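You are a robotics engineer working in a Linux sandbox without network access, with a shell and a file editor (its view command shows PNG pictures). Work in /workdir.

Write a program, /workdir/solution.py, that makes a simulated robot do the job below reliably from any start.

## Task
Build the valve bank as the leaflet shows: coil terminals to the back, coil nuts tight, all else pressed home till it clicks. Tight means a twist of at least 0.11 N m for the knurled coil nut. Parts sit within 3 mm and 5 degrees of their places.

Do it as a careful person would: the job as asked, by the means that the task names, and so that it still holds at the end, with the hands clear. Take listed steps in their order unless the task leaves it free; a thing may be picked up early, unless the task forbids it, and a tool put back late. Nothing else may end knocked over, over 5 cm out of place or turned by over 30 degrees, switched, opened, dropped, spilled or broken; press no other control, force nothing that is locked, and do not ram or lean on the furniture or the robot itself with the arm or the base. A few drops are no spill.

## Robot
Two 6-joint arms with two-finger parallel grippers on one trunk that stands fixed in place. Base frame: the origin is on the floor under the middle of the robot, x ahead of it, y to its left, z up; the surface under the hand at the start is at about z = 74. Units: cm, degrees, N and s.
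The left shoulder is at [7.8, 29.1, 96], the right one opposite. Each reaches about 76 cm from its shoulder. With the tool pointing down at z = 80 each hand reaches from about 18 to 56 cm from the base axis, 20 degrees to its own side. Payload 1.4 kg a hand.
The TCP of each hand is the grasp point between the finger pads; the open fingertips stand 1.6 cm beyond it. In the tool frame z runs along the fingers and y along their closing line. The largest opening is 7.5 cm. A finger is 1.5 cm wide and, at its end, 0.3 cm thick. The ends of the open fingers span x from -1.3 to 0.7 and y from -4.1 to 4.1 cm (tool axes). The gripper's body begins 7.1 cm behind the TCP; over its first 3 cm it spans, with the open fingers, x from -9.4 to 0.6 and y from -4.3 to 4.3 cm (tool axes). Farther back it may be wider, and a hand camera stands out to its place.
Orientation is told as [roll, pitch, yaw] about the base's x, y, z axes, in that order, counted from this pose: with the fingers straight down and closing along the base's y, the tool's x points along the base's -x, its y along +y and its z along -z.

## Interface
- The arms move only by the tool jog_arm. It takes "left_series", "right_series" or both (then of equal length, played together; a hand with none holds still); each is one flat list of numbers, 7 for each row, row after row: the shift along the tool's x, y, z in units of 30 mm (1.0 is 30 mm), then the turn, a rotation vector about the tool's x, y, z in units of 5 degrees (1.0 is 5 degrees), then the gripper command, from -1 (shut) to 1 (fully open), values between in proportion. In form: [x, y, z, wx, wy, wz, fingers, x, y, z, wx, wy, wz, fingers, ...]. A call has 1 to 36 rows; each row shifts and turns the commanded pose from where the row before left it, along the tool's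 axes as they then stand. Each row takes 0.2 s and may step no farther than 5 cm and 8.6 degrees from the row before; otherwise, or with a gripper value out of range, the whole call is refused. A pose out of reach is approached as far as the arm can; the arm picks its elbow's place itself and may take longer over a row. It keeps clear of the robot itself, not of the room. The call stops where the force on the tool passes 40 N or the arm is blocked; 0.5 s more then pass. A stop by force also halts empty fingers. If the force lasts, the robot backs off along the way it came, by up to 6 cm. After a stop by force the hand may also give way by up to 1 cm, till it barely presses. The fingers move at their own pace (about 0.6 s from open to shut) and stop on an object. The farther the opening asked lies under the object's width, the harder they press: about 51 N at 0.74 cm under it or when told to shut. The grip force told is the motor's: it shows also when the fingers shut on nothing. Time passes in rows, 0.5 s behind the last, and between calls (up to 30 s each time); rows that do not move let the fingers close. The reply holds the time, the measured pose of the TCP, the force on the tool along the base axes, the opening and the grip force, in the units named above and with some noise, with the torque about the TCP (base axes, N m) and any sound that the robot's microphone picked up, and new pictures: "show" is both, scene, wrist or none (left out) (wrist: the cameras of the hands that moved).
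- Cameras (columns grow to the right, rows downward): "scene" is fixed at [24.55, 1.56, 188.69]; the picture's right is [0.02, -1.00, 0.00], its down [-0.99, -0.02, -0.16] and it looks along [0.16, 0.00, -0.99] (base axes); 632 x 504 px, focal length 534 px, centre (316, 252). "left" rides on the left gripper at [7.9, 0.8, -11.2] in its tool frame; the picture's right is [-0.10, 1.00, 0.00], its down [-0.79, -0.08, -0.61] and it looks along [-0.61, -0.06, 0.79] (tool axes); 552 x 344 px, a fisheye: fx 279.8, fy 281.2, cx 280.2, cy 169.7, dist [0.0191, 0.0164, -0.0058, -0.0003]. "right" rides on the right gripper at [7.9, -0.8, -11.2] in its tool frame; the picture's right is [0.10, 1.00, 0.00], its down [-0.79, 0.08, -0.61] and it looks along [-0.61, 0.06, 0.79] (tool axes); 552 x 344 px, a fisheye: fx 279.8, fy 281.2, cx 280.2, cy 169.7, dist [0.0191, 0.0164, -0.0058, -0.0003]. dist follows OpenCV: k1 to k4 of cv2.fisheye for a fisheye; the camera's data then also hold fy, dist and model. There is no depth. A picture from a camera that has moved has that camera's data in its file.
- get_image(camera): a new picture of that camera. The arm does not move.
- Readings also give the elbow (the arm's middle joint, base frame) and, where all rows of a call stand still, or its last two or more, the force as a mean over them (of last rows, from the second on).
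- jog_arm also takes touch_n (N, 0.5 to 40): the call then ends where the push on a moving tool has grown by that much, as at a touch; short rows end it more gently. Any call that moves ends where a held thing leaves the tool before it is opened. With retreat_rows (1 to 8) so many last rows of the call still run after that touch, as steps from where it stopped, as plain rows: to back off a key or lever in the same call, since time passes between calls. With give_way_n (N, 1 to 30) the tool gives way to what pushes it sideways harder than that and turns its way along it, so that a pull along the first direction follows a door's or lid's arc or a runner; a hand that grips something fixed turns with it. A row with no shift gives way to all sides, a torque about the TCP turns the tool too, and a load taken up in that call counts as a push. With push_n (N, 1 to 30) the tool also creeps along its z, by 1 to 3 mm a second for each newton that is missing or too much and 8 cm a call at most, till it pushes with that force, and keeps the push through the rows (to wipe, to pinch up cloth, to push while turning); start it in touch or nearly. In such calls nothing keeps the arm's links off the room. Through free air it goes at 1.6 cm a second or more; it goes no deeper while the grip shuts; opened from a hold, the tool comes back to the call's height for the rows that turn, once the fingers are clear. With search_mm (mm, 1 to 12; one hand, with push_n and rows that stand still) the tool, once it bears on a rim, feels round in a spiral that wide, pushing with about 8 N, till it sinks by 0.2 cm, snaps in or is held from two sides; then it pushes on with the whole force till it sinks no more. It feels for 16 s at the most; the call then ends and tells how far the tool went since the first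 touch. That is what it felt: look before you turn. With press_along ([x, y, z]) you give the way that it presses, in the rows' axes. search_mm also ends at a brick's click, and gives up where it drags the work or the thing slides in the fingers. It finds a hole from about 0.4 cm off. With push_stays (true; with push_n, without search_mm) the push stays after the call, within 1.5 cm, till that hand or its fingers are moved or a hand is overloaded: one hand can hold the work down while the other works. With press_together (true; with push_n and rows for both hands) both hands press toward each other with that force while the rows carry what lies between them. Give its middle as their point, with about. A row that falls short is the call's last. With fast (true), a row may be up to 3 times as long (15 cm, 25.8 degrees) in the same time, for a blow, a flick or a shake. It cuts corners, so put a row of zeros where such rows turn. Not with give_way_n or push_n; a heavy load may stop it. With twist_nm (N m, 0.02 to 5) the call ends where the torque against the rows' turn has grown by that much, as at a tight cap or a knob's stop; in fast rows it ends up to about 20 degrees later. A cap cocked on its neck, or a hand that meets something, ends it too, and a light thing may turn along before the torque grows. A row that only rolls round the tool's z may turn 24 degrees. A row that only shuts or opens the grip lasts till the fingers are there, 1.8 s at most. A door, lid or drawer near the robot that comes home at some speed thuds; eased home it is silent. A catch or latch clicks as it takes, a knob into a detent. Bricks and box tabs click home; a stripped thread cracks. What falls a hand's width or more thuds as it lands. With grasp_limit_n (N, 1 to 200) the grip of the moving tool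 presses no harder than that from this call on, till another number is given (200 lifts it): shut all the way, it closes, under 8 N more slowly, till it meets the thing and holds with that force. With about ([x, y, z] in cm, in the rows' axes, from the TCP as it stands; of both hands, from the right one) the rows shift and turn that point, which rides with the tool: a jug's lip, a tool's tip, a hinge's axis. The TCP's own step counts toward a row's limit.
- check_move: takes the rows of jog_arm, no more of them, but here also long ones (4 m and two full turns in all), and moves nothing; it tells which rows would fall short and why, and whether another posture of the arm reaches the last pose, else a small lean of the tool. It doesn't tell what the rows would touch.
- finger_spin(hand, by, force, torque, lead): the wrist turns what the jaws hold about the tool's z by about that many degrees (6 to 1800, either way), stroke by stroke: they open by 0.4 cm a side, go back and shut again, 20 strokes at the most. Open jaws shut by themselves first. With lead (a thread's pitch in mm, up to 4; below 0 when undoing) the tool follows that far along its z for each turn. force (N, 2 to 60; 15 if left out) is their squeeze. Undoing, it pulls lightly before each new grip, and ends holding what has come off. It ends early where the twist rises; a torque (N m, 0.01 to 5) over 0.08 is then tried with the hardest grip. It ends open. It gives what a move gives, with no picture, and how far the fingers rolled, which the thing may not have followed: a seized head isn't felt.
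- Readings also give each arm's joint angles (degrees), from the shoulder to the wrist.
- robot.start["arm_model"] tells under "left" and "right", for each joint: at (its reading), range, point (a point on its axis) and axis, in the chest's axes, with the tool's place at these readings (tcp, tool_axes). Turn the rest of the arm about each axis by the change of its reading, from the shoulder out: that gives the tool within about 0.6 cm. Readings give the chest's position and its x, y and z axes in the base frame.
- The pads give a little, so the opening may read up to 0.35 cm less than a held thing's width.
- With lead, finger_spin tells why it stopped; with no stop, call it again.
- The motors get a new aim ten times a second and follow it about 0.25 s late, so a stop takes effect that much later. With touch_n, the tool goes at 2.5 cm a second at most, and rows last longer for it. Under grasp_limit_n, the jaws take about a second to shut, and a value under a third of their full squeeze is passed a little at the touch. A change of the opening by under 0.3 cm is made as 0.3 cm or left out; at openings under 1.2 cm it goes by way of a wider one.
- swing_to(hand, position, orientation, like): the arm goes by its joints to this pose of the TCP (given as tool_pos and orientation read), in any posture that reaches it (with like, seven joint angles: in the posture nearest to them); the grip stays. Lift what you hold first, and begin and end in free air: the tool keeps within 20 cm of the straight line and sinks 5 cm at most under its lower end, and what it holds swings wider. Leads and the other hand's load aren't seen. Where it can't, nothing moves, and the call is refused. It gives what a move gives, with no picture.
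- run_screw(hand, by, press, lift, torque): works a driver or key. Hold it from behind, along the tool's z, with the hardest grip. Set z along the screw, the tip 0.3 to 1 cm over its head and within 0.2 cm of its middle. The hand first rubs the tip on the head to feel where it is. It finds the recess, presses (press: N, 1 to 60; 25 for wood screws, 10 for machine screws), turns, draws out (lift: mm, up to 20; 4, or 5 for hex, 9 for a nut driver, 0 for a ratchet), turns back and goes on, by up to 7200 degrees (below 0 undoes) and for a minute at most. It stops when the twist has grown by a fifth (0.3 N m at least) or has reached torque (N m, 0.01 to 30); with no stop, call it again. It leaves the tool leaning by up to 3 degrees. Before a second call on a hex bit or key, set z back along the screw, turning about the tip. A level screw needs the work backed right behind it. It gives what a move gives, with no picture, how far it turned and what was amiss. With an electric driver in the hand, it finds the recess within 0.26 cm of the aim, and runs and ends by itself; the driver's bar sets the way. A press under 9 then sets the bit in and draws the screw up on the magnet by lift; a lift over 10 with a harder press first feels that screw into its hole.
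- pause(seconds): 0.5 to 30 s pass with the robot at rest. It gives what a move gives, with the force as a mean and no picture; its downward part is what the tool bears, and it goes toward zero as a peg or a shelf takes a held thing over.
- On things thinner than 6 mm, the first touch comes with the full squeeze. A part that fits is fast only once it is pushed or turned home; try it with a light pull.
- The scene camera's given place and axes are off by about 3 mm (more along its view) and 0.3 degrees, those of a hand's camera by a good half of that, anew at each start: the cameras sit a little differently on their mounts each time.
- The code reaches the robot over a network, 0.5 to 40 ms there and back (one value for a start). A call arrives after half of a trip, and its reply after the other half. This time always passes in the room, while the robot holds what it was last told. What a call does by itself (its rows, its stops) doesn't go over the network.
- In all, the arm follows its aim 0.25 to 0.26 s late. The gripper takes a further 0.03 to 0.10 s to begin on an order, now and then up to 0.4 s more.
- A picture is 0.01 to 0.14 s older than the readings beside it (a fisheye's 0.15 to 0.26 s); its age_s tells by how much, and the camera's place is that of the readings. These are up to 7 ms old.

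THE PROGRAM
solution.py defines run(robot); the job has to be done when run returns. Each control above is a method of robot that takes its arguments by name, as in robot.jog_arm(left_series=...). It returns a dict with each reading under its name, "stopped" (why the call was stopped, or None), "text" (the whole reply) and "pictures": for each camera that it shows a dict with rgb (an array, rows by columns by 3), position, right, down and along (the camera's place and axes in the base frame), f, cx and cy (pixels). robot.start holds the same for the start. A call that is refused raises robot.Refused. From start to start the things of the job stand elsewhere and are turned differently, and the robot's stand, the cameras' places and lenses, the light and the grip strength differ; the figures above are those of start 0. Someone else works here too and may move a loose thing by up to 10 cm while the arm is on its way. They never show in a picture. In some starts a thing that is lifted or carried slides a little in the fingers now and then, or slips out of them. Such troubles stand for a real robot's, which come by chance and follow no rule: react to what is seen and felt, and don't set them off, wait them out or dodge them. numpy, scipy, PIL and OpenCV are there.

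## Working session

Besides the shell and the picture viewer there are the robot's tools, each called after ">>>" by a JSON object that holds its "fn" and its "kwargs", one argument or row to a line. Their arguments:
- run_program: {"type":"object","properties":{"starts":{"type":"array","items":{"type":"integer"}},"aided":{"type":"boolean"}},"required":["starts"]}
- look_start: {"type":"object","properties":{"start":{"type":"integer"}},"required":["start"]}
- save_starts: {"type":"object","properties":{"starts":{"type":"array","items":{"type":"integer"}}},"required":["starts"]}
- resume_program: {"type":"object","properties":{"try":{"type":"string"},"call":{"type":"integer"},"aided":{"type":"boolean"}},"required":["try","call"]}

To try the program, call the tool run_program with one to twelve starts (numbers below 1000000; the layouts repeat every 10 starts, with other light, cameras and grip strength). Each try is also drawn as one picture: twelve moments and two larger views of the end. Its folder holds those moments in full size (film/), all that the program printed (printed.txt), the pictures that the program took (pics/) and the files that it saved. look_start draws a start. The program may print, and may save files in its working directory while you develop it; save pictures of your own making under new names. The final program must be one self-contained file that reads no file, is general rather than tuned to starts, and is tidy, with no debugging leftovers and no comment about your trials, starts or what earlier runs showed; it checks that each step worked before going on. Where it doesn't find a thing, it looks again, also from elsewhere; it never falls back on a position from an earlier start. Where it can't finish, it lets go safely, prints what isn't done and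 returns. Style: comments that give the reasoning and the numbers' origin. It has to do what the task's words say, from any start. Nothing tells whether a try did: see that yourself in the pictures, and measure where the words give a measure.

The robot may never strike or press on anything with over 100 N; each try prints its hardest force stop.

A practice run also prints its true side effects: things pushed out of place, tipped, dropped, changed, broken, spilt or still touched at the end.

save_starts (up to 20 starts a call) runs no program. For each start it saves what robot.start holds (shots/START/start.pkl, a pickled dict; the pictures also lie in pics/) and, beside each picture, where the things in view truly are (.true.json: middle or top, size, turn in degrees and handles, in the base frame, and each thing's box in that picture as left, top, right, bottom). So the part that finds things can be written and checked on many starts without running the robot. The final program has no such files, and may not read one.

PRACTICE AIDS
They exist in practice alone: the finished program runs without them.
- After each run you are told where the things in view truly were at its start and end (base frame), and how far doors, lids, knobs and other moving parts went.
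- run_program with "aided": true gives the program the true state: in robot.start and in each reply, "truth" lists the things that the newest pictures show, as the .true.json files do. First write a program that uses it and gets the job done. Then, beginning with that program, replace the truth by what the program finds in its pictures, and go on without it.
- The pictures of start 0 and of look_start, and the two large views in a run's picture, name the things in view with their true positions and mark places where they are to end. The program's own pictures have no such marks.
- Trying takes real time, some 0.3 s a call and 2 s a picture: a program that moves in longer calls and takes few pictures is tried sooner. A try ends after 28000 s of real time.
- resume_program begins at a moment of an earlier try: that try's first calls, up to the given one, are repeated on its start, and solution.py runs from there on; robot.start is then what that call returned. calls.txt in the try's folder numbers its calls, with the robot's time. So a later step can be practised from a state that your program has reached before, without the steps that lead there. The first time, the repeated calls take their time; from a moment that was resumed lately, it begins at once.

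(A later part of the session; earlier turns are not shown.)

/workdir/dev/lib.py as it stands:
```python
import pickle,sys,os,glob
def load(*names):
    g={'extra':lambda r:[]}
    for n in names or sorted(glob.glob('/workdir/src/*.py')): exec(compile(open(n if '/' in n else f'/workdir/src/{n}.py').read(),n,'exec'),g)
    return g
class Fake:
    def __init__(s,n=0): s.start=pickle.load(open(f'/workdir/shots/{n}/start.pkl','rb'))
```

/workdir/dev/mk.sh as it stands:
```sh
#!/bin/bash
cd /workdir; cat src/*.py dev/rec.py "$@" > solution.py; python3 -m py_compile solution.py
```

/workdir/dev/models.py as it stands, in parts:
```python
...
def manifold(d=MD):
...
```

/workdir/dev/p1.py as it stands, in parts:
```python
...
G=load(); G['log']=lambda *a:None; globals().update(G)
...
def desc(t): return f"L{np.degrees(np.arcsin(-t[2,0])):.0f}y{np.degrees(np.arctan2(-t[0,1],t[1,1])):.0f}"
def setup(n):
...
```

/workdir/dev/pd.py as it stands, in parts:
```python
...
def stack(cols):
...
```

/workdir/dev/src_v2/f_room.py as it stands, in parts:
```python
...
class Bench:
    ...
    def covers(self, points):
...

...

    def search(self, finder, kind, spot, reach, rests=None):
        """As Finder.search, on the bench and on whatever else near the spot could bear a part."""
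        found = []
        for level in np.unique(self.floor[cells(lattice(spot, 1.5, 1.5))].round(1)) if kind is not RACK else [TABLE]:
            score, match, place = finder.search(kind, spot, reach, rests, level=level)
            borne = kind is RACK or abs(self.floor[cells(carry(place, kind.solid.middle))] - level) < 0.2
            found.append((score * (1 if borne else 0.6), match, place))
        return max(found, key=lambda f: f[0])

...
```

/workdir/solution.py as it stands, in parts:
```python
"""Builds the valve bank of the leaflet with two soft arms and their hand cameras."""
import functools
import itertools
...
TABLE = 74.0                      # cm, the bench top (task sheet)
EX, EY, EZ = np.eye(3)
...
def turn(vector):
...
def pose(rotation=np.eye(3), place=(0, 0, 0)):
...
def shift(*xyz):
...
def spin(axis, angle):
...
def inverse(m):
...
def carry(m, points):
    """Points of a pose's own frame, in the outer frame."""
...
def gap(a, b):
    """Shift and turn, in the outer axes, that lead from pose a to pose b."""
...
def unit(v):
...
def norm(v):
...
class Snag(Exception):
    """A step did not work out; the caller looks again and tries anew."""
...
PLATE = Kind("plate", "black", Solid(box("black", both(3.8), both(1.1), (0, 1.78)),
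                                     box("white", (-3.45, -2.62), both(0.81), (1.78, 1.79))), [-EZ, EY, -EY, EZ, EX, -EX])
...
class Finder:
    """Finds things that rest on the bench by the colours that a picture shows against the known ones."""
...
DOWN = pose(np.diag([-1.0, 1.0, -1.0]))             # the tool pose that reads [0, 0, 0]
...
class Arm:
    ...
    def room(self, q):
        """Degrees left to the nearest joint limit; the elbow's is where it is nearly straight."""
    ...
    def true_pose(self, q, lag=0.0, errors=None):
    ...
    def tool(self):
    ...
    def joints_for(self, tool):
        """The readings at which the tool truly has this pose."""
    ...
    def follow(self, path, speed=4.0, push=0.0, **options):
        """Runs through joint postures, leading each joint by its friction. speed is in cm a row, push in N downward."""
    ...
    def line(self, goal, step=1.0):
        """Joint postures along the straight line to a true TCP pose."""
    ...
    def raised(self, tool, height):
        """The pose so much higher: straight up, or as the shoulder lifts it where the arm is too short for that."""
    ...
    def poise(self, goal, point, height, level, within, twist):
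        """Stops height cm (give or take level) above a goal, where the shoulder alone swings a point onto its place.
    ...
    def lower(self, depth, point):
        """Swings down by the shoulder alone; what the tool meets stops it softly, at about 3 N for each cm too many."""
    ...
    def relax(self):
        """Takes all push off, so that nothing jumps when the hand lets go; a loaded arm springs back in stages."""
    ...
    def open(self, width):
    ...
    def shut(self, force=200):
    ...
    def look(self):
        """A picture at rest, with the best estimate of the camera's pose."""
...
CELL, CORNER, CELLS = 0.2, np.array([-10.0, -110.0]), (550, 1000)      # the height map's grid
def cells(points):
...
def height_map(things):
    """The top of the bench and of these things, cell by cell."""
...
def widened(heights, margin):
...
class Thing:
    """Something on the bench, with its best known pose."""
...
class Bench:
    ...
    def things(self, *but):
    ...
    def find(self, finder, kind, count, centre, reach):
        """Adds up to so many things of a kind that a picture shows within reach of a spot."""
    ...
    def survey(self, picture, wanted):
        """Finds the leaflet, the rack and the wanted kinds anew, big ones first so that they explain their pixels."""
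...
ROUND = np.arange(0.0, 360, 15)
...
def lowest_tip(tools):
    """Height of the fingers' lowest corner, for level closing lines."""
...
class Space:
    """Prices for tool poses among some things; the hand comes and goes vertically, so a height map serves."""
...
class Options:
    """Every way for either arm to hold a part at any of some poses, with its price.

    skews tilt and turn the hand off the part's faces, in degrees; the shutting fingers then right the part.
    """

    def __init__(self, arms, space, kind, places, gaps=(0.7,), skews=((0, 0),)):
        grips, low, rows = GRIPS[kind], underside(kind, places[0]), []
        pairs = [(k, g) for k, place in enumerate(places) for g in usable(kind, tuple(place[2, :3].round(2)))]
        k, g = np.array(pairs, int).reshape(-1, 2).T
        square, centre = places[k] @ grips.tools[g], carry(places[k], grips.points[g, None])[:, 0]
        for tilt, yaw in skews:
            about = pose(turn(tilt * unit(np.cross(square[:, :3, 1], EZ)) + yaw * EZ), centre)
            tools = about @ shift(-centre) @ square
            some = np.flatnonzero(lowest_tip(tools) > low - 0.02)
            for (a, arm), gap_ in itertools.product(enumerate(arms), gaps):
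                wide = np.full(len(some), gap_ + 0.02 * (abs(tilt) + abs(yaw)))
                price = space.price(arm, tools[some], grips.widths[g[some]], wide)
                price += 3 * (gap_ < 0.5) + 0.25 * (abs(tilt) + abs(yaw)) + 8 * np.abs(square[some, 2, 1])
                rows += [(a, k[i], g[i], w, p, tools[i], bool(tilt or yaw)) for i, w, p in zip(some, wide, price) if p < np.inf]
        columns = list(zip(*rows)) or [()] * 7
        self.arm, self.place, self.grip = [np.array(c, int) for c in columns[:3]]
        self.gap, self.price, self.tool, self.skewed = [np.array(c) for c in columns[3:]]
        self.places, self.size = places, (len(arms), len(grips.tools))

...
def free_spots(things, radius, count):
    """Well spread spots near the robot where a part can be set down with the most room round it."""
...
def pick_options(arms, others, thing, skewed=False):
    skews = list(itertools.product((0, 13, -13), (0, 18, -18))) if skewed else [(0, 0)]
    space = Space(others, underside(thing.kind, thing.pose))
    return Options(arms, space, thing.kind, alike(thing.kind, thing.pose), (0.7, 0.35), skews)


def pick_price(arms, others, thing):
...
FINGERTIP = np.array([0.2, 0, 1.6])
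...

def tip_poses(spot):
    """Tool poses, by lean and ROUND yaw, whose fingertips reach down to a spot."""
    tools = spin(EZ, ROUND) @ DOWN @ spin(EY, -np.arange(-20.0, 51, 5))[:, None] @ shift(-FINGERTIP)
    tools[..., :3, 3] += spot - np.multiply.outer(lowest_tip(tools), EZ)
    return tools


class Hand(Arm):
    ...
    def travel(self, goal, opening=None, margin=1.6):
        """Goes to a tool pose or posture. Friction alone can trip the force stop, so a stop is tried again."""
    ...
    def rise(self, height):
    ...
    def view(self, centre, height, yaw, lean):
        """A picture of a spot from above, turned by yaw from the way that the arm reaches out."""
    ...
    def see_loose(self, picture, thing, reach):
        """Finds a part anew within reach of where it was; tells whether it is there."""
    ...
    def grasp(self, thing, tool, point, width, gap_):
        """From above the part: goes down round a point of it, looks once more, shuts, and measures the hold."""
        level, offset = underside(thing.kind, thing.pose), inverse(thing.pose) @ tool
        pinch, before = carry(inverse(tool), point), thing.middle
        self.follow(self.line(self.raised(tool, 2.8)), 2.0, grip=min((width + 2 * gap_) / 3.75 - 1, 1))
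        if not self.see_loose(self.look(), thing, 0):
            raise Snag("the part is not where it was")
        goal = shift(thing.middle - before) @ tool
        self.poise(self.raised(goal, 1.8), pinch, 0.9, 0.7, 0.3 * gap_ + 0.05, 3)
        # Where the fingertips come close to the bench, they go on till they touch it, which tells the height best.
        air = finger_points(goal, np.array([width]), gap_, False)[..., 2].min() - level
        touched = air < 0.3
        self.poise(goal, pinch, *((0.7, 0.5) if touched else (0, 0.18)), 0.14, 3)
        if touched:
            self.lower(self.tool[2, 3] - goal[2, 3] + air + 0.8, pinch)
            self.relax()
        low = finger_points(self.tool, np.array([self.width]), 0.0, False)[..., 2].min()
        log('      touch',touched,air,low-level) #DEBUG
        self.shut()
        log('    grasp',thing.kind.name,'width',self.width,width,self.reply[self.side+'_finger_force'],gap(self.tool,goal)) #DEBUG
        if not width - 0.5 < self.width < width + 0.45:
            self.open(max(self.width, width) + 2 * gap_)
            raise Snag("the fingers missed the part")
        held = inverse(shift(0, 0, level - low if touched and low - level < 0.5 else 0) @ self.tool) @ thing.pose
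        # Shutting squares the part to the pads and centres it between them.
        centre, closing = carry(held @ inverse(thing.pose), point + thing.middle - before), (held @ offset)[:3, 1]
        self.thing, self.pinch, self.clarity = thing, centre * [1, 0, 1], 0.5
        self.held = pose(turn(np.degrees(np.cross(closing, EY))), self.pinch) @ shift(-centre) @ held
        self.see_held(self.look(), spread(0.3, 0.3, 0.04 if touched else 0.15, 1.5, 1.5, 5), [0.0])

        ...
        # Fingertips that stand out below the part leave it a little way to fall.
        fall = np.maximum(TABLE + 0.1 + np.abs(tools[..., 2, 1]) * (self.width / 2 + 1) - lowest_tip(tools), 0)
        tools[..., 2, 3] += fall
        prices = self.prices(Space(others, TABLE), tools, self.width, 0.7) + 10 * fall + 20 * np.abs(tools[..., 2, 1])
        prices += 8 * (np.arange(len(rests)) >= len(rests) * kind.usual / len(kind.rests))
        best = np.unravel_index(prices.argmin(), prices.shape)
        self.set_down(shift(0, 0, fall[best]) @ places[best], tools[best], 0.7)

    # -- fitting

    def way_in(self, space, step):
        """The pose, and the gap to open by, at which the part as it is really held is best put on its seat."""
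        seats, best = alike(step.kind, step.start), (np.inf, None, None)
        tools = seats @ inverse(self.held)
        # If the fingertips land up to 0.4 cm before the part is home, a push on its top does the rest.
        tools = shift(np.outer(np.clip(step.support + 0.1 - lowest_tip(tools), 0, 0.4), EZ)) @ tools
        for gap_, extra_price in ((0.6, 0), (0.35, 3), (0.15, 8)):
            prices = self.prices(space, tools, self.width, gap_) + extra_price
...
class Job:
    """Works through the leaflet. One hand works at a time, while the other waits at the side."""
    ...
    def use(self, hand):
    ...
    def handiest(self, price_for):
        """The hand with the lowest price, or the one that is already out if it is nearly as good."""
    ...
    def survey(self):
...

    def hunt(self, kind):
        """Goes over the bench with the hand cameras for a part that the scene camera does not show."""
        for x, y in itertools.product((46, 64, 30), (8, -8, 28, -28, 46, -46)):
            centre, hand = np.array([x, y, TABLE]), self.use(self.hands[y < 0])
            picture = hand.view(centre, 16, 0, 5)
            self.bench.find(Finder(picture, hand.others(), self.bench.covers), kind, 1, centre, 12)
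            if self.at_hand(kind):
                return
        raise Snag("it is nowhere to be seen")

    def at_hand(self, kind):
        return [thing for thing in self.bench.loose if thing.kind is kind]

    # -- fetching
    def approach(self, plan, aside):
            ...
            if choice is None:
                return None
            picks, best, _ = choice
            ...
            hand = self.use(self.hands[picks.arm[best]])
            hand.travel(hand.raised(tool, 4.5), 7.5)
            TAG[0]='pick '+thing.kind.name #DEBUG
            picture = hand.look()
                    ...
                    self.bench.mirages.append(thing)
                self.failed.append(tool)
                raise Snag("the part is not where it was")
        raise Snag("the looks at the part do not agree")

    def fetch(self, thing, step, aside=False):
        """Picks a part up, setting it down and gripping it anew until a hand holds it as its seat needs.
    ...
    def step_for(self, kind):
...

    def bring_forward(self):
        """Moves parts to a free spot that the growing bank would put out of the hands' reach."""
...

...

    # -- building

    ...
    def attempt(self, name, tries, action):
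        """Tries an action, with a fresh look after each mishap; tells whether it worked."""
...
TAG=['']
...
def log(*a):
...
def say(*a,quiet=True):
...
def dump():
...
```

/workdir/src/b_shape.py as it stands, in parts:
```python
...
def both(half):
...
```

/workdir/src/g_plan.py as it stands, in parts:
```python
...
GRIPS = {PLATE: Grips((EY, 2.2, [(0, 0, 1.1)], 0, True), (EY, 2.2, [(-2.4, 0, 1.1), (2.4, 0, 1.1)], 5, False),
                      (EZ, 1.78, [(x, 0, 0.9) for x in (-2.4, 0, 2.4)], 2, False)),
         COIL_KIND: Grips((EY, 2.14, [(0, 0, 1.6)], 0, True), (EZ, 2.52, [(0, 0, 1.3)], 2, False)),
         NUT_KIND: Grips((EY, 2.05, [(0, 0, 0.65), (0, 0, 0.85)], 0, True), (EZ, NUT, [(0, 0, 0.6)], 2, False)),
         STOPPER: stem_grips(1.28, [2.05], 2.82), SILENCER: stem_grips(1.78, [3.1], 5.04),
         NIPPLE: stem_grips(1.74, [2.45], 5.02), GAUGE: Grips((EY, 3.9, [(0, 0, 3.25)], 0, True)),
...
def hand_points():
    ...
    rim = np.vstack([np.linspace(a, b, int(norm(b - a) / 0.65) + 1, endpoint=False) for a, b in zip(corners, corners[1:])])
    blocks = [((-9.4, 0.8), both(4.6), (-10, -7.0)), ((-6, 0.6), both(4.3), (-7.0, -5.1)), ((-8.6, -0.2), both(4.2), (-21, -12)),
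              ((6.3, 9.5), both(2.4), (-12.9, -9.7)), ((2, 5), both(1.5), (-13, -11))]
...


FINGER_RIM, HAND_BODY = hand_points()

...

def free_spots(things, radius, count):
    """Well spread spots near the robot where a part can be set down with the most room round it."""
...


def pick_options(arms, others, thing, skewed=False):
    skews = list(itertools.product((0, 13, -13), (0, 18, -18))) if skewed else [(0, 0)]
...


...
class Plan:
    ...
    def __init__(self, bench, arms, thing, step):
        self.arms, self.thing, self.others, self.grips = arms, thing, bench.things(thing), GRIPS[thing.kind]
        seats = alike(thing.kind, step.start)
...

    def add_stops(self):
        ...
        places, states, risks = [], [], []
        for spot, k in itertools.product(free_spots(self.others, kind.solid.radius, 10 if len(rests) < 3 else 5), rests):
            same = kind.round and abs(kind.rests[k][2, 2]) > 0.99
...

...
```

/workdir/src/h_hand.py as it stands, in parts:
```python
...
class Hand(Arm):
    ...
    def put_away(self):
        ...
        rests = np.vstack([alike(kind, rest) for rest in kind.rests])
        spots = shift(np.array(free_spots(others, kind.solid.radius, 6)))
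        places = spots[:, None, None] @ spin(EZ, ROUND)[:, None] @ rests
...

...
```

```bash
cd /workdir; cat > dev/ed.py <<'E'
def sub(f,a,b):
    f='/workdir/src/'+f+'.py'
    s=open(f).read(); assert s.count(a)==1,(f,a[:60],s.count(a)); open(f,'w').write(s.replace(a,b))
def between(f,a,b,new):
    f='/workdir/src/'+f+'.py'
    s=open(f).read(); i=s.index(a); j=s.index(b,i) if b else len(s); open(f,'w').write(s[:i]+new+s[j:])
E
PYTHONPATH=dev python3 - <<'E'
from ed import *
sub('h_hand','def tip_poses(spot):','def tip_poses(spot, roll=0):')
sub('h_hand','np.arange(-20.0, 51, 5))[:, None] @ shift(-FINGERTIP)','np.arange(-20.0, 51, 5))[:, None] @ spin(EZ, roll) @ shift(-FINGERTIP)')
sub('h_hand','''    # -- fitting
''','''    def drag_pose(self, thing, way):
        """The price and pose for dragging a part by the middle of its top; rolled sideways, the hand reaches farthest."""
        heights = height_map([thing])
        cell = np.unravel_index(ndimage.gaussian_filter(heights, 1.2 / CELL).argmax(), CELLS)
        spot = np.r_[CORNER + CELL * np.array(cell), heights[cell] + 0.35]
        tools, space = np.array([tip_poses(spot, roll) for roll in (0, 90, -90)]), Space(self.bench.things(thing), spot[2])
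        prices = np.max([self.prices(space, shift(share * way) @ tools, 0.0, 0.0) for share in (0, 0.5, 1)], axis=0)
        return prices.min(), tools.reshape(-1, 4, 4)[prices.argmin()]

    def drag(self, thing, way):
        """Slides a part over the bench under the shut fingertips, which grip it better than the bench does."""
        goal, before = self.drag_pose(thing, way)[1], thing.middle
        self.travel(self.raised(goal, 3.5), 5.0)
        if not self.see_loose(self.look(), thing, 2.0):
            raise Snag("the part is not where it was")
        goal = shift(thing.middle - before) @ goal
        self.shut()
        self.poise(goal, FINGERTIP, 0.6, 0.5, 0.15, 20)
        self.lower(self.tool[2, 3] - goal[2, 3] + 1.3, FINGERTIP)
        log('    drag',way,gap(goal,self.tool),self.reply[self.side+'_ft_force']) #DEBUG
        self.follow(self.line(shift(way) @ self.true_pose(self.q)), 0.6, push=3, rest=2)
        log('    dragged',gap(goal,self.tool),self.reply[self.side+'_ft_force']) #DEBUG
        self.relax()
        self.rise(3.0)

    # -- fitting
''')
sub('h_hand','''        self.shut()
        log('    grasp',''','''        miss = gap(goal, self.tool)
        if miss[2] > 0.6 or norm(miss[:2]) > 0.7:
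            log('    landed',miss) #DEBUG
            raise Snag("a finger has landed on something")
        self.shut()
        log('    grasp',''')
between('i_job','    def hunt(','    def at_hand','''    def hunt(self, kind):
        """Goes over the bench with the hand cameras for a part that the scene camera does not show."""
        self.bench.mirages = [thing for thing in self.bench.mirages if thing.kind is not kind]
        for x, y in itertools.product((48, 62, 35), (8, -8, 28, -28, 46, -46)):
            centre, hand = np.array([x, y, TABLE]), self.use(self.hands[y < 0])
            with contextlib.suppress(Snag):
                finder = Finder(hand.view(centre, 16, 0, 5 + x - 35), hand.others(), self.bench.covers)
                self.bench.find(finder, kind, 1, centre, 12)
            if self.at_hand(kind):
                return
        raise Snag("it is nowhere to be seen")

''')
sub('a_head','import functools','import contextlib\nimport functools')
sub('i_job','''            hand.travel(hand.raised(tool, 4.5), 7.5)
''','''            self.failed.append(tool)
            hand.travel(hand.raised(tool, 4.5), 7.5)
            self.failed.pop()
''')
between('i_job','    def bring_forward(','    # -- building','''    def awkward(self, thing):
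        """Whether a part that lies behind the manifold will be hard to get at once the bank has grown."""
        if not 0 < carry(inverse(self.bench.manifold.pose), thing.middle)[0] < 25:
            return False
        last = max(k for k, step in enumerate(self.steps) if step.kind is thing.kind)
        others, bank = self.bench.things(thing), [Thing(step.kind, step.seat) for step in self.steps[:last] if not step.thing]
        later = pick_price(self.hands, others + bank, thing)
        log('   later',thing.kind.name,thing.middle,later) #DEBUG
        return later > 7 and later >= pick_price(self.hands, others, thing) + 1.5

    def bring_forward(self):
        """Moves such parts to a free spot first."""
        for _ in range(8):
            thing = next(filter(self.awkward, self.bench.loose), None)
            if thing is None:
                return
            say('== early',thing.kind.name,thing.middle) #DEBUG
            if not self.fetch(thing, self.step_for(thing.kind), aside=True):
                self.make_way(thing)

    def make_way(self, thing):
        """For a part that no hand can take: moves a neighbour that is in the way, or else drags the part clear."""
        for other in sorted(self.bench.loose, key=lambda t: norm(t.middle - thing.middle))[1:5]:
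            if pick_price(self.hands, self.bench.things(thing, other), thing) < 7:
                say('== blocker',other.kind.name,other.middle) #DEBUG
                if self.fetch(other, self.step_for(other.kind), aside=True):
                    return
        others, points = self.bench.things(thing), carry(thing.pose, thing.kind.solid.points)
        blocked = height_map(others) > points[:, 2].min() + 0.1
        ways = [length * way for length in (3, 6, 9) for way in spin(EZ, ROUND[::2])[:, :3, 0]]
        ways = [way for way in ways if not blocked[cells(points + np.linspace(0.1, 1.2, 12)[:, None, None] * way)].any()]
        prices = [pick_price(self.hands, others, Thing(thing.kind, shift(way) @ thing.pose)) + 0.2 * norm(way) for way in ways]
        if min(prices, default=np.inf) == np.inf:
            raise Snag("no hand can take it")
        way = ways[np.argmin(prices)]
        TAG[0]='drag'; say('== drag',thing.kind.name,thing.middle,way,min(prices)) #DEBUG
        self.handiest(lambda hand: hand.drag_pose(thing, way)).drag(thing, way)
        self.survey()

''')
# finer leans in the skewed stage
sub('g_plan','''    skews tilt and turn the hand off the part's faces, in degrees; the shutting fingers then right the part.
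''','''    skews lean the hand a little more, and tilt and turn it off the part's faces; the shutting fingers then right the part.
''')
sub('g_plan','skews=((0, 0),)','skews=((0, 0, 0),)')
sub('g_plan','''        for tilt, yaw in skews:
            about = pose(turn(tilt * unit(np.cross(square[:, :3, 1], EZ)) + yaw * EZ), centre)
''','''        for lean, tilt, yaw in skews:
            about = pose(turn(tilt * unit(np.cross(square[:, :3, 1], EZ)) + yaw * EZ) @ turn(-lean * square[:, :3, 1]), centre)
''')
sub('g_plan','''    skews = list(itertools.product((0, 13, -13), (0, 18, -18))) if skewed else [(0, 0)]''','''    skews = list(itertools.product((0, 5), (0, 13, -13), (0, 18, -18))) if skewed else [(0, 0, 0)]''')
E
cat dev/e22.py | head -50
cat > dev/e23.py <<'E'

def run(robot):
    job=Job(robot)
    job.survey()
    hand=job.use(job.hands[0])
    spot=free_spots(job.bench.things(),3,1)[0]
    # camera housing: how low do the fingertips get at steep leans
    heights=widened(height_map(job.bench.things()),5)
    best=None
    for x in range(44,62,2):
      for y in range(0,52,2):
        for yaw in range(-60,61,20):
            t=shift(x,y,TABLE+1.2)@spin(EZ,yaw)@DOWN@spin(EY,-60)
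            pts=carry(t,[(0,0,0),(4,0,-5),(7.9,0,-11),(-4,0,-20)])
            if heights[cells(pts)].max()<TABLE+0.1:
                r=hand.room(hand.joints_for(t))
                if best is None or r>best[0]: best=(r,x,y,yaw)
    say('spot',best,quiet=False)
    try:
      _,x,y,yaw=best
      hand.shut()
      for lean in (30,50,55,60,66):
        t=shift(x,y,TABLE)@spin(EZ,yaw)@DOWN@spin(EY,-lean)@shift(-0.58,0,-1.6)
        up=shift(0,0,1.0+max(lean-50,0)*0.27)@t
        hand.travel(hand.raised(up,1.5)); hand.look()
        hand.poise(t,FINGERTIP,up[2,3]-t[2,3],0.5,0.3,10)
        hand.lower(hand.tool[2,3]-t[2,3]+1.0,FINGERTIP); hand.relax()
        T=hand.tool
        say('lean',np.degrees(np.arcsin(-T[2,0])),'tip',lowest_tip(T)-TABLE,'corner',carry(T,[9.5,0,-9.7])[2]-TABLE,'lens',carry(T,[7.9,0,-11.2])[2]-TABLE,quiet=False)
        hand.rise(3)
    except Exception as e: say('ERR',repr(e),quiet=False)
    hand.open(7.5)
    for kind in (PLATE,):
      for k in range(2):
        th=job.at_hand(kind)[0]
        say('plate',th.middle,np.degrees(np.arctan2(th.pose[1,0],th.pose[0,0])),pick_price(job.hands,job.bench.things(th),th),quiet=False)
        if k==0: job.attempt('drag',1,lambda:job.make_way(th))
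    dump()
E
dev/mk.sh dev/e23.py; python3 dev/undef.py solution.py
```

```text
def run(robot):
    job=Job(robot); job.survey()
    out=[]
    for kind in (SILENCER,NIPPLE,STOPPER):
        for th in job.at_hand(kind)[:2]:
            hand=job.use(job.hands[int(th.middle[1]<0)])
            a=th.pose[:3,2]; yaw0=np.degrees(np.arctan2(a[1],a[0]))
            n=0
            for yaw in (90,-90,0,180):
                tool=shift(th.middle+[0,0,3.5])@spin(EZ,yaw0+yaw)@shift(-2.0,0,0)@DOWN@spin(EY,25)
                if hand.room(hand.joints_for(tool))>3 and n<3:
                    n+=1
                    hand.travel(tool,7.5); TAG[0]='model '+kind.name
                    p=hand.look(); hand.see_bank(p); ok=hand.see_loose(p,th,2.0)
                    out.append((len(REC)-1,kind.name,ok,th.pose.copy(),p.pose.copy()))
    dump(); pickle.dump(out,open('out.pkl','wb'))
undefined set()
unknown self attrs {'STEP'}
unused set()
```

>>> {"fn": "run_program", "kwargs": {
  "starts": [8,9],
  "aided": true
}}

```text
start 8: the program ran to its end; ended at 165 s after 92 calls; force stops 0; side effects: none; picture: runs/019_start8/film.png
truly, at the start (base frame, cm): plug-on coil middle [44.2, 21.0, 75.3], turned 136.0 degrees; plug-on coil middle [49.8, 13.5, 75.3], turned 78.0 degrees; plug-on coil middle [61.6, 12.0, 75.3], turned -91.0 degrees; plug-on coil middle [57.8, 7.3, 75.3], turned -83.0 degrees; blue bank valve middle [64.1, 21.0, 75.1], turned -26.0 degrees; green bank valve middle [45.8, 34.8, 75.1], turned 166.0 degrees; yellow bank valve middle [30.7, -6.7, 75.1], turned -76.0 degrees; orange bank valve middle [29.0, 29.4, 75.1], turned -15.0 degrees; knurled coil nut middle [39.0, -17.9, 74.6], turned 80.0 degrees; knurled coil nut middle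 [39.6, -64.1, 74.6], turned 138.0 degrees; knurled coil nut middle [40.0, -28.2, 74.6], turned -110.0 degrees; knurled coil nut middle [70.7, -55.9, 74.6], turned -69.0 degrees; blanking plate middle [68.9, 7.2, 74.9], turned 176.0 degrees; port stopper middle [55.1, -63.4, 74.6], turned -9.0 degrees; port stopper middle [63.6, -55.7, 74.6], turned -21.0 degrees; push-in gauge middle [58.3, -33.3, 76.1], turned 57.0 degrees
truly, at the end (base frame, cm): plug-on coil middle [44.2, 21.0, 75.3], turned 136.0 degrees; plug-on coil middle [49.8, 13.5, 75.3], turned 78.0 degrees; plug-on coil middle [61.6, 12.0, 75.3], turned -91.0 degrees; plug-on coil middle [57.8, 7.3, 75.3], turned -83.0 degrees; blue bank valve middle [64.1, 21.0, 75.1], turned -26.0 degrees; green bank valve middle [45.8, 34.8, 75.1], turned 166.0 degrees; yellow bank valve middle [30.7, -6.7, 75.1], turned -76.0 degrees; orange bank valve middle [29.0, 29.4, 75.1], turned -15.0 degrees; knurled coil nut middle [39.0, -17.9, 74.6], turned 80.0 degrees; knurled coil nut middle [39.6, -64.1, 74.6], turned 138.0 degrees; knurled coil nut middle [40.0, -28.2, 74.6], turned -110.0 degrees; knurled coil nut middle [70.7, -55.9, 74.6], turned -69.0 degrees; blanking plate middle [62.4, 3.8, 74.9], turned 173.0 degrees; port stopper middle [55.1, -63.4, 74.6], turned -9.0 degrees; port stopper middle [63.6, -55.7, 74.6], turned -21.0 degrees; push-in gauge middle [58.3, -33.3, 76.1], turned 57.0 degrees
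spot (np.float64(48.70068585011012), 60, 50, 20)
lean 29.59 tip -0.22 corner 5.2 lens 7.3
lean 49.33 tip 0.05 corner 0.65 lens 2.84
lean 55.29 tip 0.08 corner -0.82 lens 1.35
lean 60.01 tip 0.13 corner -1.95 lens 0.18
lean 65.5 tip 0.17 corner -3.26 lens -1.18
plate [68.35  6.68 74.9 ] -95.24 inf
plate [61.89  3.3  74.9 ] -97.55 inf

start 9: the program ran to its end; ended at 114 s after 64 calls; force stops 0; side effects: none; picture: runs/019_start9/film.png
truly, at the start (base frame, cm): plug-on coil middle [40.9, 25.9, 75.3], turned 143.0 degrees; plug-on coil middle [43.4, 14.5, 75.3], turned -87.0 degrees; plug-on coil middle [56.1, 10.0, 75.3], turned -106.0 degrees; plug-on coil middle [59.0, 1.3, 75.3], turned 114.0 degrees; blue bank valve middle [47.5, 9.2, 77.0], turned -91.0 degrees; green bank valve middle [49.0, 25.7, 75.1], turned -93.0 degrees; yellow bank valve middle [62.1, -18.6, 75.1], turned 51.0 degrees; orange bank valve middle [31.9, 27.9, 75.1], turned 35.0 degrees; knurled coil nut middle [34.3, -32.6, 74.6], turned -53.0 degrees; knurled coil nut middle [61.1, -27.7, 74.6], turned 146.0 degrees; knurled coil nut middle [41.9, -49.9, 74.6], turned -129.0 degrees; knurled coil nut middle [47.6, -69.4, 74.6], turned 30.0 degrees; blanking plate middle [71.7, 26.4, 74.9], turned -10.0 degrees; port stopper middle [63.0, -35.5, 74.6], turned -116.0 degrees; port stopper middle [41.1, -28.3, 74.6], turned 53.0 degrees; push-in gauge middle [36.5, -58.0, 76.1], turned -126.0 degrees
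truly, at the end (base frame, cm): plug-on coil middle [40.9, 25.9, 75.3], turned 143.0 degrees; plug-on coil middle [43.4, 14.5, 75.3], turned -87.0 degrees; plug-on coil middle [56.1, 10.0, 75.3], turned -106.0 degrees; plug-on coil middle [59.0, 1.3, 75.3], turned 114.0 degrees; blue bank valve middle [47.5, 9.2, 77.0], turned -91.0 degrees; green bank valve middle [49.0, 25.7, 75.1], turned -93.0 degrees; yellow bank valve middle [62.1, -18.6, 75.1], turned 51.0 degrees; orange bank valve middle [31.9, 27.9, 75.1], turned 35.0 degrees; knurled coil nut middle [34.3, -32.6, 74.6], turned -53.0 degrees; knurled coil nut middle [61.1, -27.7, 74.6], turned 146.0 degrees; knurled coil nut middle [41.9, -49.9, 74.6], turned -129.0 degrees; knurled coil nut middle [47.6, -69.4, 74.6], turned 30.0 degrees; blanking plate middle [71.7, 26.4, 74.9], turned -10.0 degrees; port stopper middle [63.0, -35.5, 74.6], turned -116.0 degrees; port stopper middle [41.1, -28.3, 74.6], turned 53.0 degrees; push-in gauge middle [36.5, -58.0, 76.1], turned -126.0 degrees
spot (np.float64(50.82271354636791), 60, 50, 40)
lean 29.38 tip -0.31 corner 5.16 lens 7.25
lean 49.99 tip -0.15 corner 0.28 lens 2.47
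lean 55.05 tip -0.13 corner -0.97 lens 1.2
lean 61.04 tip 1.49 corner -0.85 lens 1.28
lean 69.29 tip 3.91 corner -0.45 lens 1.58
plate [72.49 26.31 74.9 ] 80.17 inf
drag: no hand can take it
plate [72.49 26.31 74.9 ] 80.17 inf
```

View /workdir/runs/019_start8/film.png

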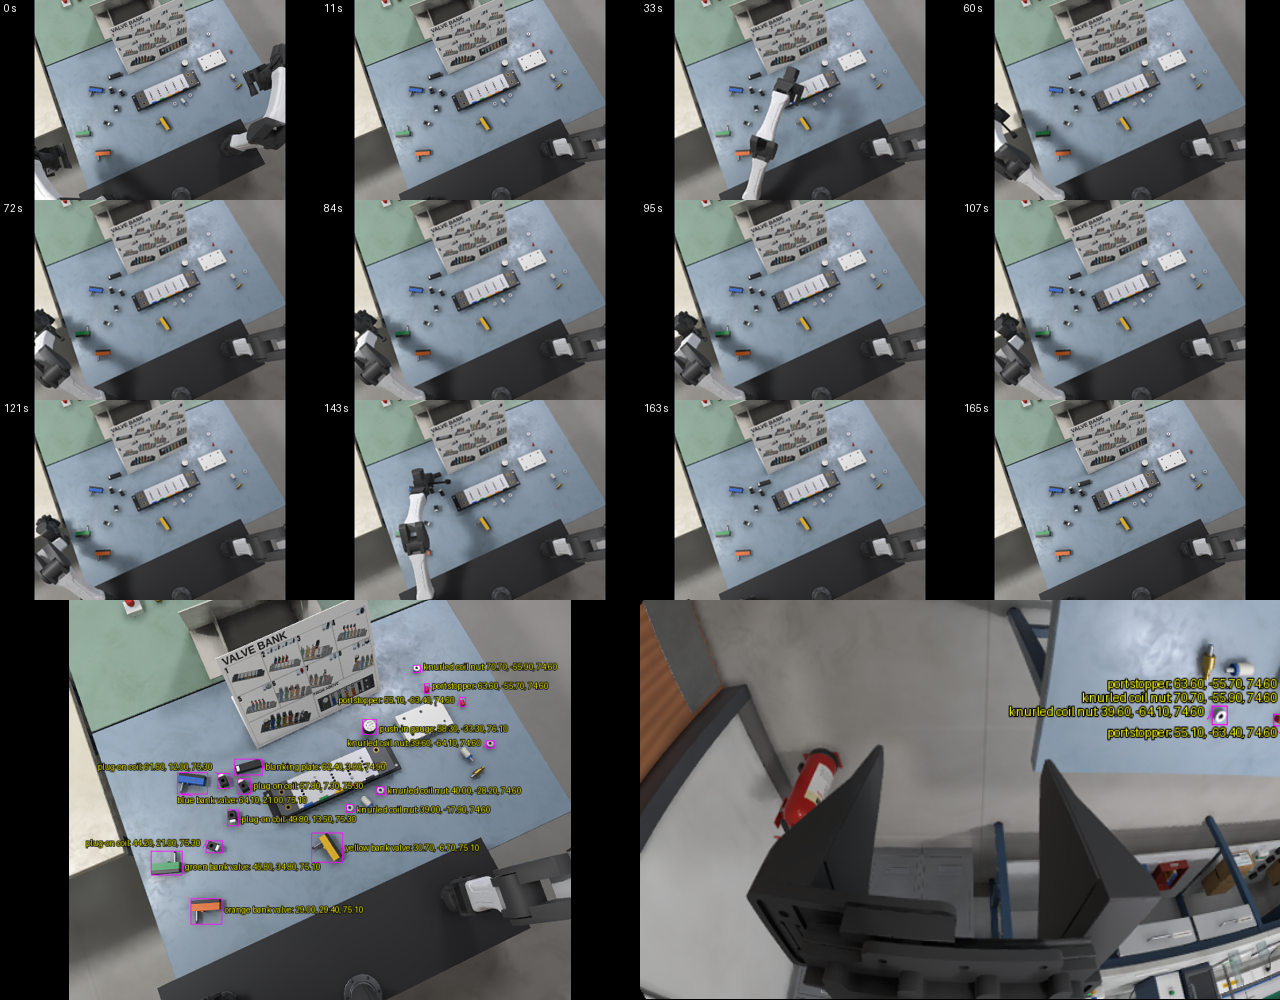

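```bash
cd /workdir; grep -v "poise\|pulse\|obs \|held \|found" runs/019_start8/log.txt | cut -c1-170 | tail -32
```

```text
    look 2  41.8
    look 3  50.3
spot (np.float64(48.70068585011012), 60, 50, 20)
    look 4  61.7
      lower 2.28 2.28 [-0.03  1.59  0.   -0.02  0.01 -0.01] [-1.6   1.18]
lean 29.59 tip -0.22 corner 5.2 lens 7.3
    look 5  73.8
      lower 2.43 2.42 [-0.06  2.01  0.07 -0.1   0.05  0.09] [-1.68  1.17]
      lower 0.54 0.54 [ 0.02  0.14 -0.   -0.01  0.04  0.01] [-1.68  1.17]
      lower 0.53 0.53 [-0.02  0.22 -0.01 -0.01  0.03  0.03] [-1.68  1.17]
      lower 2.41 2.42 [ 0.    1.6   0.   -0.1   0.    0.07] [-1.68  1.17]
lean 49.33 tip 0.05 corner 0.65 lens 2.84
    look 6  90.7
      lower 3.66 3.64 [-0.02  2.87  0.01 -0.09  0.01  0.08] [-1.74  1.18]
lean 55.29 tip 0.08 corner -0.82 lens 1.35
    look 7  101.2
      lower 4.87 4.83 [ 0.07  4.11  0.05 -0.17 -0.04  0.08] [-1.79  1.21]
lean 60.01 tip 0.13 corner -1.95 lens 0.18
    look 8  113.8
      lower 6.12 6.06 [ 0.    5.46 -0.05 -0.21 -0.01  0.17] [-1.83  1.28]
lean 65.5 tip 0.17 corner -3.26 lens -1.18
plate [68.35  6.68 74.9 ] -95.24 inf
== drag plate [68.35  6.68 74.9 ] [-7.79 -4.5   0.  ] 18.9
    look 9 drag 136.3
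      find plate 2.43 [-0.36  0.   -0.  ] 0
      lower 0.5 0.44 [-0.07  0.15 -0.06 -0.02  0.05  0.01] [-1.85  1.34]
      lower 0.52 0.45 [-0.05  0.17  0.01 -0.09 -0.    0.03] [-1.85  1.34]
      lower 2.35 2.07 [-0.01  1.49  0.03 -0.09 -0.01 -0.05] [-1.85  1.34]
    drag [-7.79 -4.5   0.  ] [-0.14  0.03 -0.42  0.72  0.18  0.72] [-2.3, 1.2, 2.1]
    dragged [-6.96 -3.55 -0.19  0.88 -1.61  2.15] [4.9, -0.8, 1.1]
    look 10 survey
plate [61.89  3.3  74.9 ] -97.55 inf
```

```bash
cd /workdir; PYTHONPATH=dev python3 - <<'E'
from ed import *
between('g_plan','    blocks = [((-9.4','FINGER_RIM, HAND_BODY','''
    def block(*spans):
        grid = np.stack(np.meshgrid(*[np.linspace(a, b, int((b - a) / 2.3) + 2) for a, b in spans]), axis=-1).reshape(-1, 3)
        return grid[np.isclose(grid[:, :, None], spans).any(axis=(1, 2))]

    camera = carry(shift(7.9, 0, -11.2) @ spin(EY, -37.7), block(both(1.15), both(2.4), (-2.4, 0.7)))
    return rim, np.vstack([block((-9.4, 0.8), both(4.6), (-10, -7.0)), block((-6, 0.6), both(4.3), (-7.0, -5.1)),
                           block((-8.6, -0.2), both(4.2), (-21, -12)), block((2, 6.5), both(1.5), (-13, -11)), camera])


''')
between('g_plan','def free_spots(','def pick_options','')
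sub('f_room','''    def search(self, finder''','''    def free_spots(self, thing, count):
        """Well spread spots near the robot, and well inside the bench, where a part can be set down with the most room."""
        free = ndimage.distance_transform_edt(height_map(self.things(thing)) < TABLE + 0.1) * CELL - thing.kind.solid.radius
        across = np.arange(-45, 46.0) + self.manifold.pose[1, 3]
        spots = np.stack(np.meshgrid(np.arange(28, 45.0), across, [TABLE]), axis=-1).reshape(-1, 3)
        room, out = free[cells(spots)], []
        merit = np.where(room > 0.8, np.minimum(room, 5) - np.abs(spots - [36, 0, 0]) @ [0.05, 0.03, 0], -np.inf)
        while len(out) < count and merit.max() > -np.inf:
            out.append(spots[merit.argmax()])
            merit[norm(spots - out[-1]) < 7] = -np.inf
        return np.array(out)

    def search(self, finder''')
sub('g_plan','free_spots(self.others, kind.solid.radius, 10 if len(rests) < 3 else 5)','self.bench.free_spots(self.thing, 10 if len(rests) < 3 else 5)')
sub('g_plan','self.arms, self.thing, self.others, self.grips = arms, thing, bench.things(thing), GRIPS[thing.kind]','self.bench, self.arms, self.thing = bench, arms, thing\n        self.others, self.grips = bench.things(thing), GRIPS[thing.kind]')
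sub('h_hand','shift(np.array(free_spots(others, kind.solid.radius, 6)))','shift(self.bench.free_spots(self.thing, 6))')
between('i_job','        ways = [length * way','        if min(prices, default','''        ways = [length * way for length in (4, 8, 12, 16) for way in spin(EZ, ROUND[::2])[:, :3, 0]]
        ways = [way for way in ways if not blocked[cells(points + np.linspace(0.05, 1.1, 16)[:, None, None] * way)].any()
                and self.bench.covers(thing.middle + way + 12 * unit(way))]
        # The soft arm trails its command, so the part gets only some four fifths of the way.
        prices = [pick_price(self.hands, others, Thing(thing.kind, shift(0.8 * way) @ thing.pose)) + 0.2 * norm(way) for way in ways]
''')
E
cd dev; cat > p2.py <<'E'
from p1 import *
for n in map(int,sys.argv[1:]):
    arms,B,steps=setup(n); J=Job.__new__(Job); J.hands,J.bench,J.steps=arms,B,steps
    print('== layout',n,B.manifold.pose[:2,3])
    G['log']=lambda *a:None
    for t in B.loose:
        aw=J.awkward(t); now=pick_price(arms,B.things(t),t)
        if aw or now>7:
            pk=pick_options(arms,B.things(t),t,True); pr=pk.price+GRIPS[t.kind].prices[pk.grip] if len(pk.price) else []
            print('  ',t.kind.name,t.middle,'awkward',aw,'now',round(now,1),'skewed',(round(pr.min(),1),desc(pk.tool[pr.argmin()]),pk.skewed[pr.argmin()]) if len(pr) else None)
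E
(python3 p2.py 0 1 2 3 4 > /tmp/a.txt 2>&1 &  python3 p2.py 5 6 7 8 9 > /tmp/b.txt 2>&1; wait); cat /tmp/a.txt /tmp/b.txt | sed 's/np.float64//; s/np.//' | cut -c1-200
```

```text
== layout 0 [48.1 -2.4]
   yellow valve [62.5  1.5 75.1] awkward False now 10.5 skewed ((8.7), 'L39y78', True_)
   coil [64.2 10.6 75.3] awkward True now 5.1 skewed ((3.1), 'L35y8', False_)
== layout 1 [53.  -1.8]
   yellow valve [65.9 15.  75.1] awkward False now 8.1 skewed ((6.9), 'L24y-71', True_)
   plate [66.7 -2.6 74.9] awkward True now inf skewed None
   nipple [ 71.8 -35.8  74.8] awkward True now inf skewed ((7.6), 'L45y-23', False_)
   nut [67.2 -9.1 74.6] awkward False now 8.8 skewed ((8.8), 'L50y60', False_)
== layout 2 [48.1 -7.4]
   nipple [61.8 -7.1 74.8] awkward True now 5.2 skewed ((5.2), 'L30y-8', False_)
   nut [ 56.6 -13.   74.6] awkward True now 1.3 skewed ((1.3), 'L20y-0', False_)
   stopper [ 62.1 -41.8  74.6] awkward False now 9.9 skewed ((8.3), 'L35y42', True_)
   stopper [ 58.5 -26.8  74.6] awkward True now inf skewed None
== layout 3 [48.3 -1.4]
   coil [58.  10.5 75.3] awkward True now 0.8 skewed ((0.7), 'L25y-16', False_)
   silencer [ 51.7 -20.3  75.3] awkward False now 10.5 skewed ((10.5), 'L10y-89', False_)
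   stopper [ 65.  -18.3  74.6] awkward False now 11.0 skewed ((5.2), 'L35y-30', False_)
== layout 4 [48.3 -7.4]
   silencer [61.7 -4.  74.9] awkward True now 9.2 skewed ((6.2), 'L35y22', False_)
   stopper [ 67.5 -34.9  74.6] awkward False now 10.5 skewed ((10.5), 'L40y-15', False_)
== layout 5 [49.  -7.7]
   nipple [ 59.4 -12.2  74.8] awkward True now 2.3 skewed ((1.6), 'L25y-8', False_)
== layout 6 [ 49. -17.]
   yellow valve [63.6 -4.  75.1] awkward True now 5.7 skewed ((4.4), 'L35y18', False_)
   coil [65.8  6.2 75.3] awkward True now inf skewed ((10.5), 'L36y12', True_)
   stopper [ 63.7 -54.8  74.6] awkward False now 13.7 skewed ((10.7), 'L40y-57', True_)
== layout 7 [ 48.  -16.9]
   orange valve [75.3 24.8 75.1] awkward False now inf skewed ((12.2), 'L55y-21', False_)
   plate [ 61.  -18.3  74.9] awkward True now 1.6 skewed ((1.5), 'L25y28', False_)
   coil [59.9 -5.3 75.3] awkward True now 1.0 skewed ((1.0), 'L30y37', False_)
   stopper [ 69.  -57.4  74.6] awkward True now inf skewed ((23.1), 'L45y-15', True_)
   stopper [ 63.7 -41.2  74.6] awkward False now 10.1 skewed ((10.1), 'L30y-15', False_)
== layout 8 [ 48.2 -17.3]
   plate [68.3  6.7 74.9] awkward True now inf skewed None
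   nut [ 70.3 -55.9  74.6] awkward True now inf skewed None
== layout 9 [ 49.2 -17.1]
   plate [72.5 26.3 74.9] awkward True now inf skewed None
   coil [59.7  1.2 75.3] awkward True now 7.3 skewed ((3.8), 'L35y23', False_)
   silencer [ 42.6 -33.   74.9] awkward False now 15.5 skewed ((15.5), 'L40y-15', False_)
   stopper [ 41.8 -28.5  74.6] awkward False now 8.2 skewed ((8.2), 'L10y45', False_)
   stopper [ 63.7 -35.6  74.6] awkward False now 10.1 skewed ((8.0), 'L40y42', True_)
```

```bash
cd /workdir; sed -i 's/T0>1800/T0>3000/' dev/rec.py; dev/mk.sh; python3 dev/undef.py solution.py
```

```text
undefined set()
unknown self attrs {'STEP'}
unused set()
```

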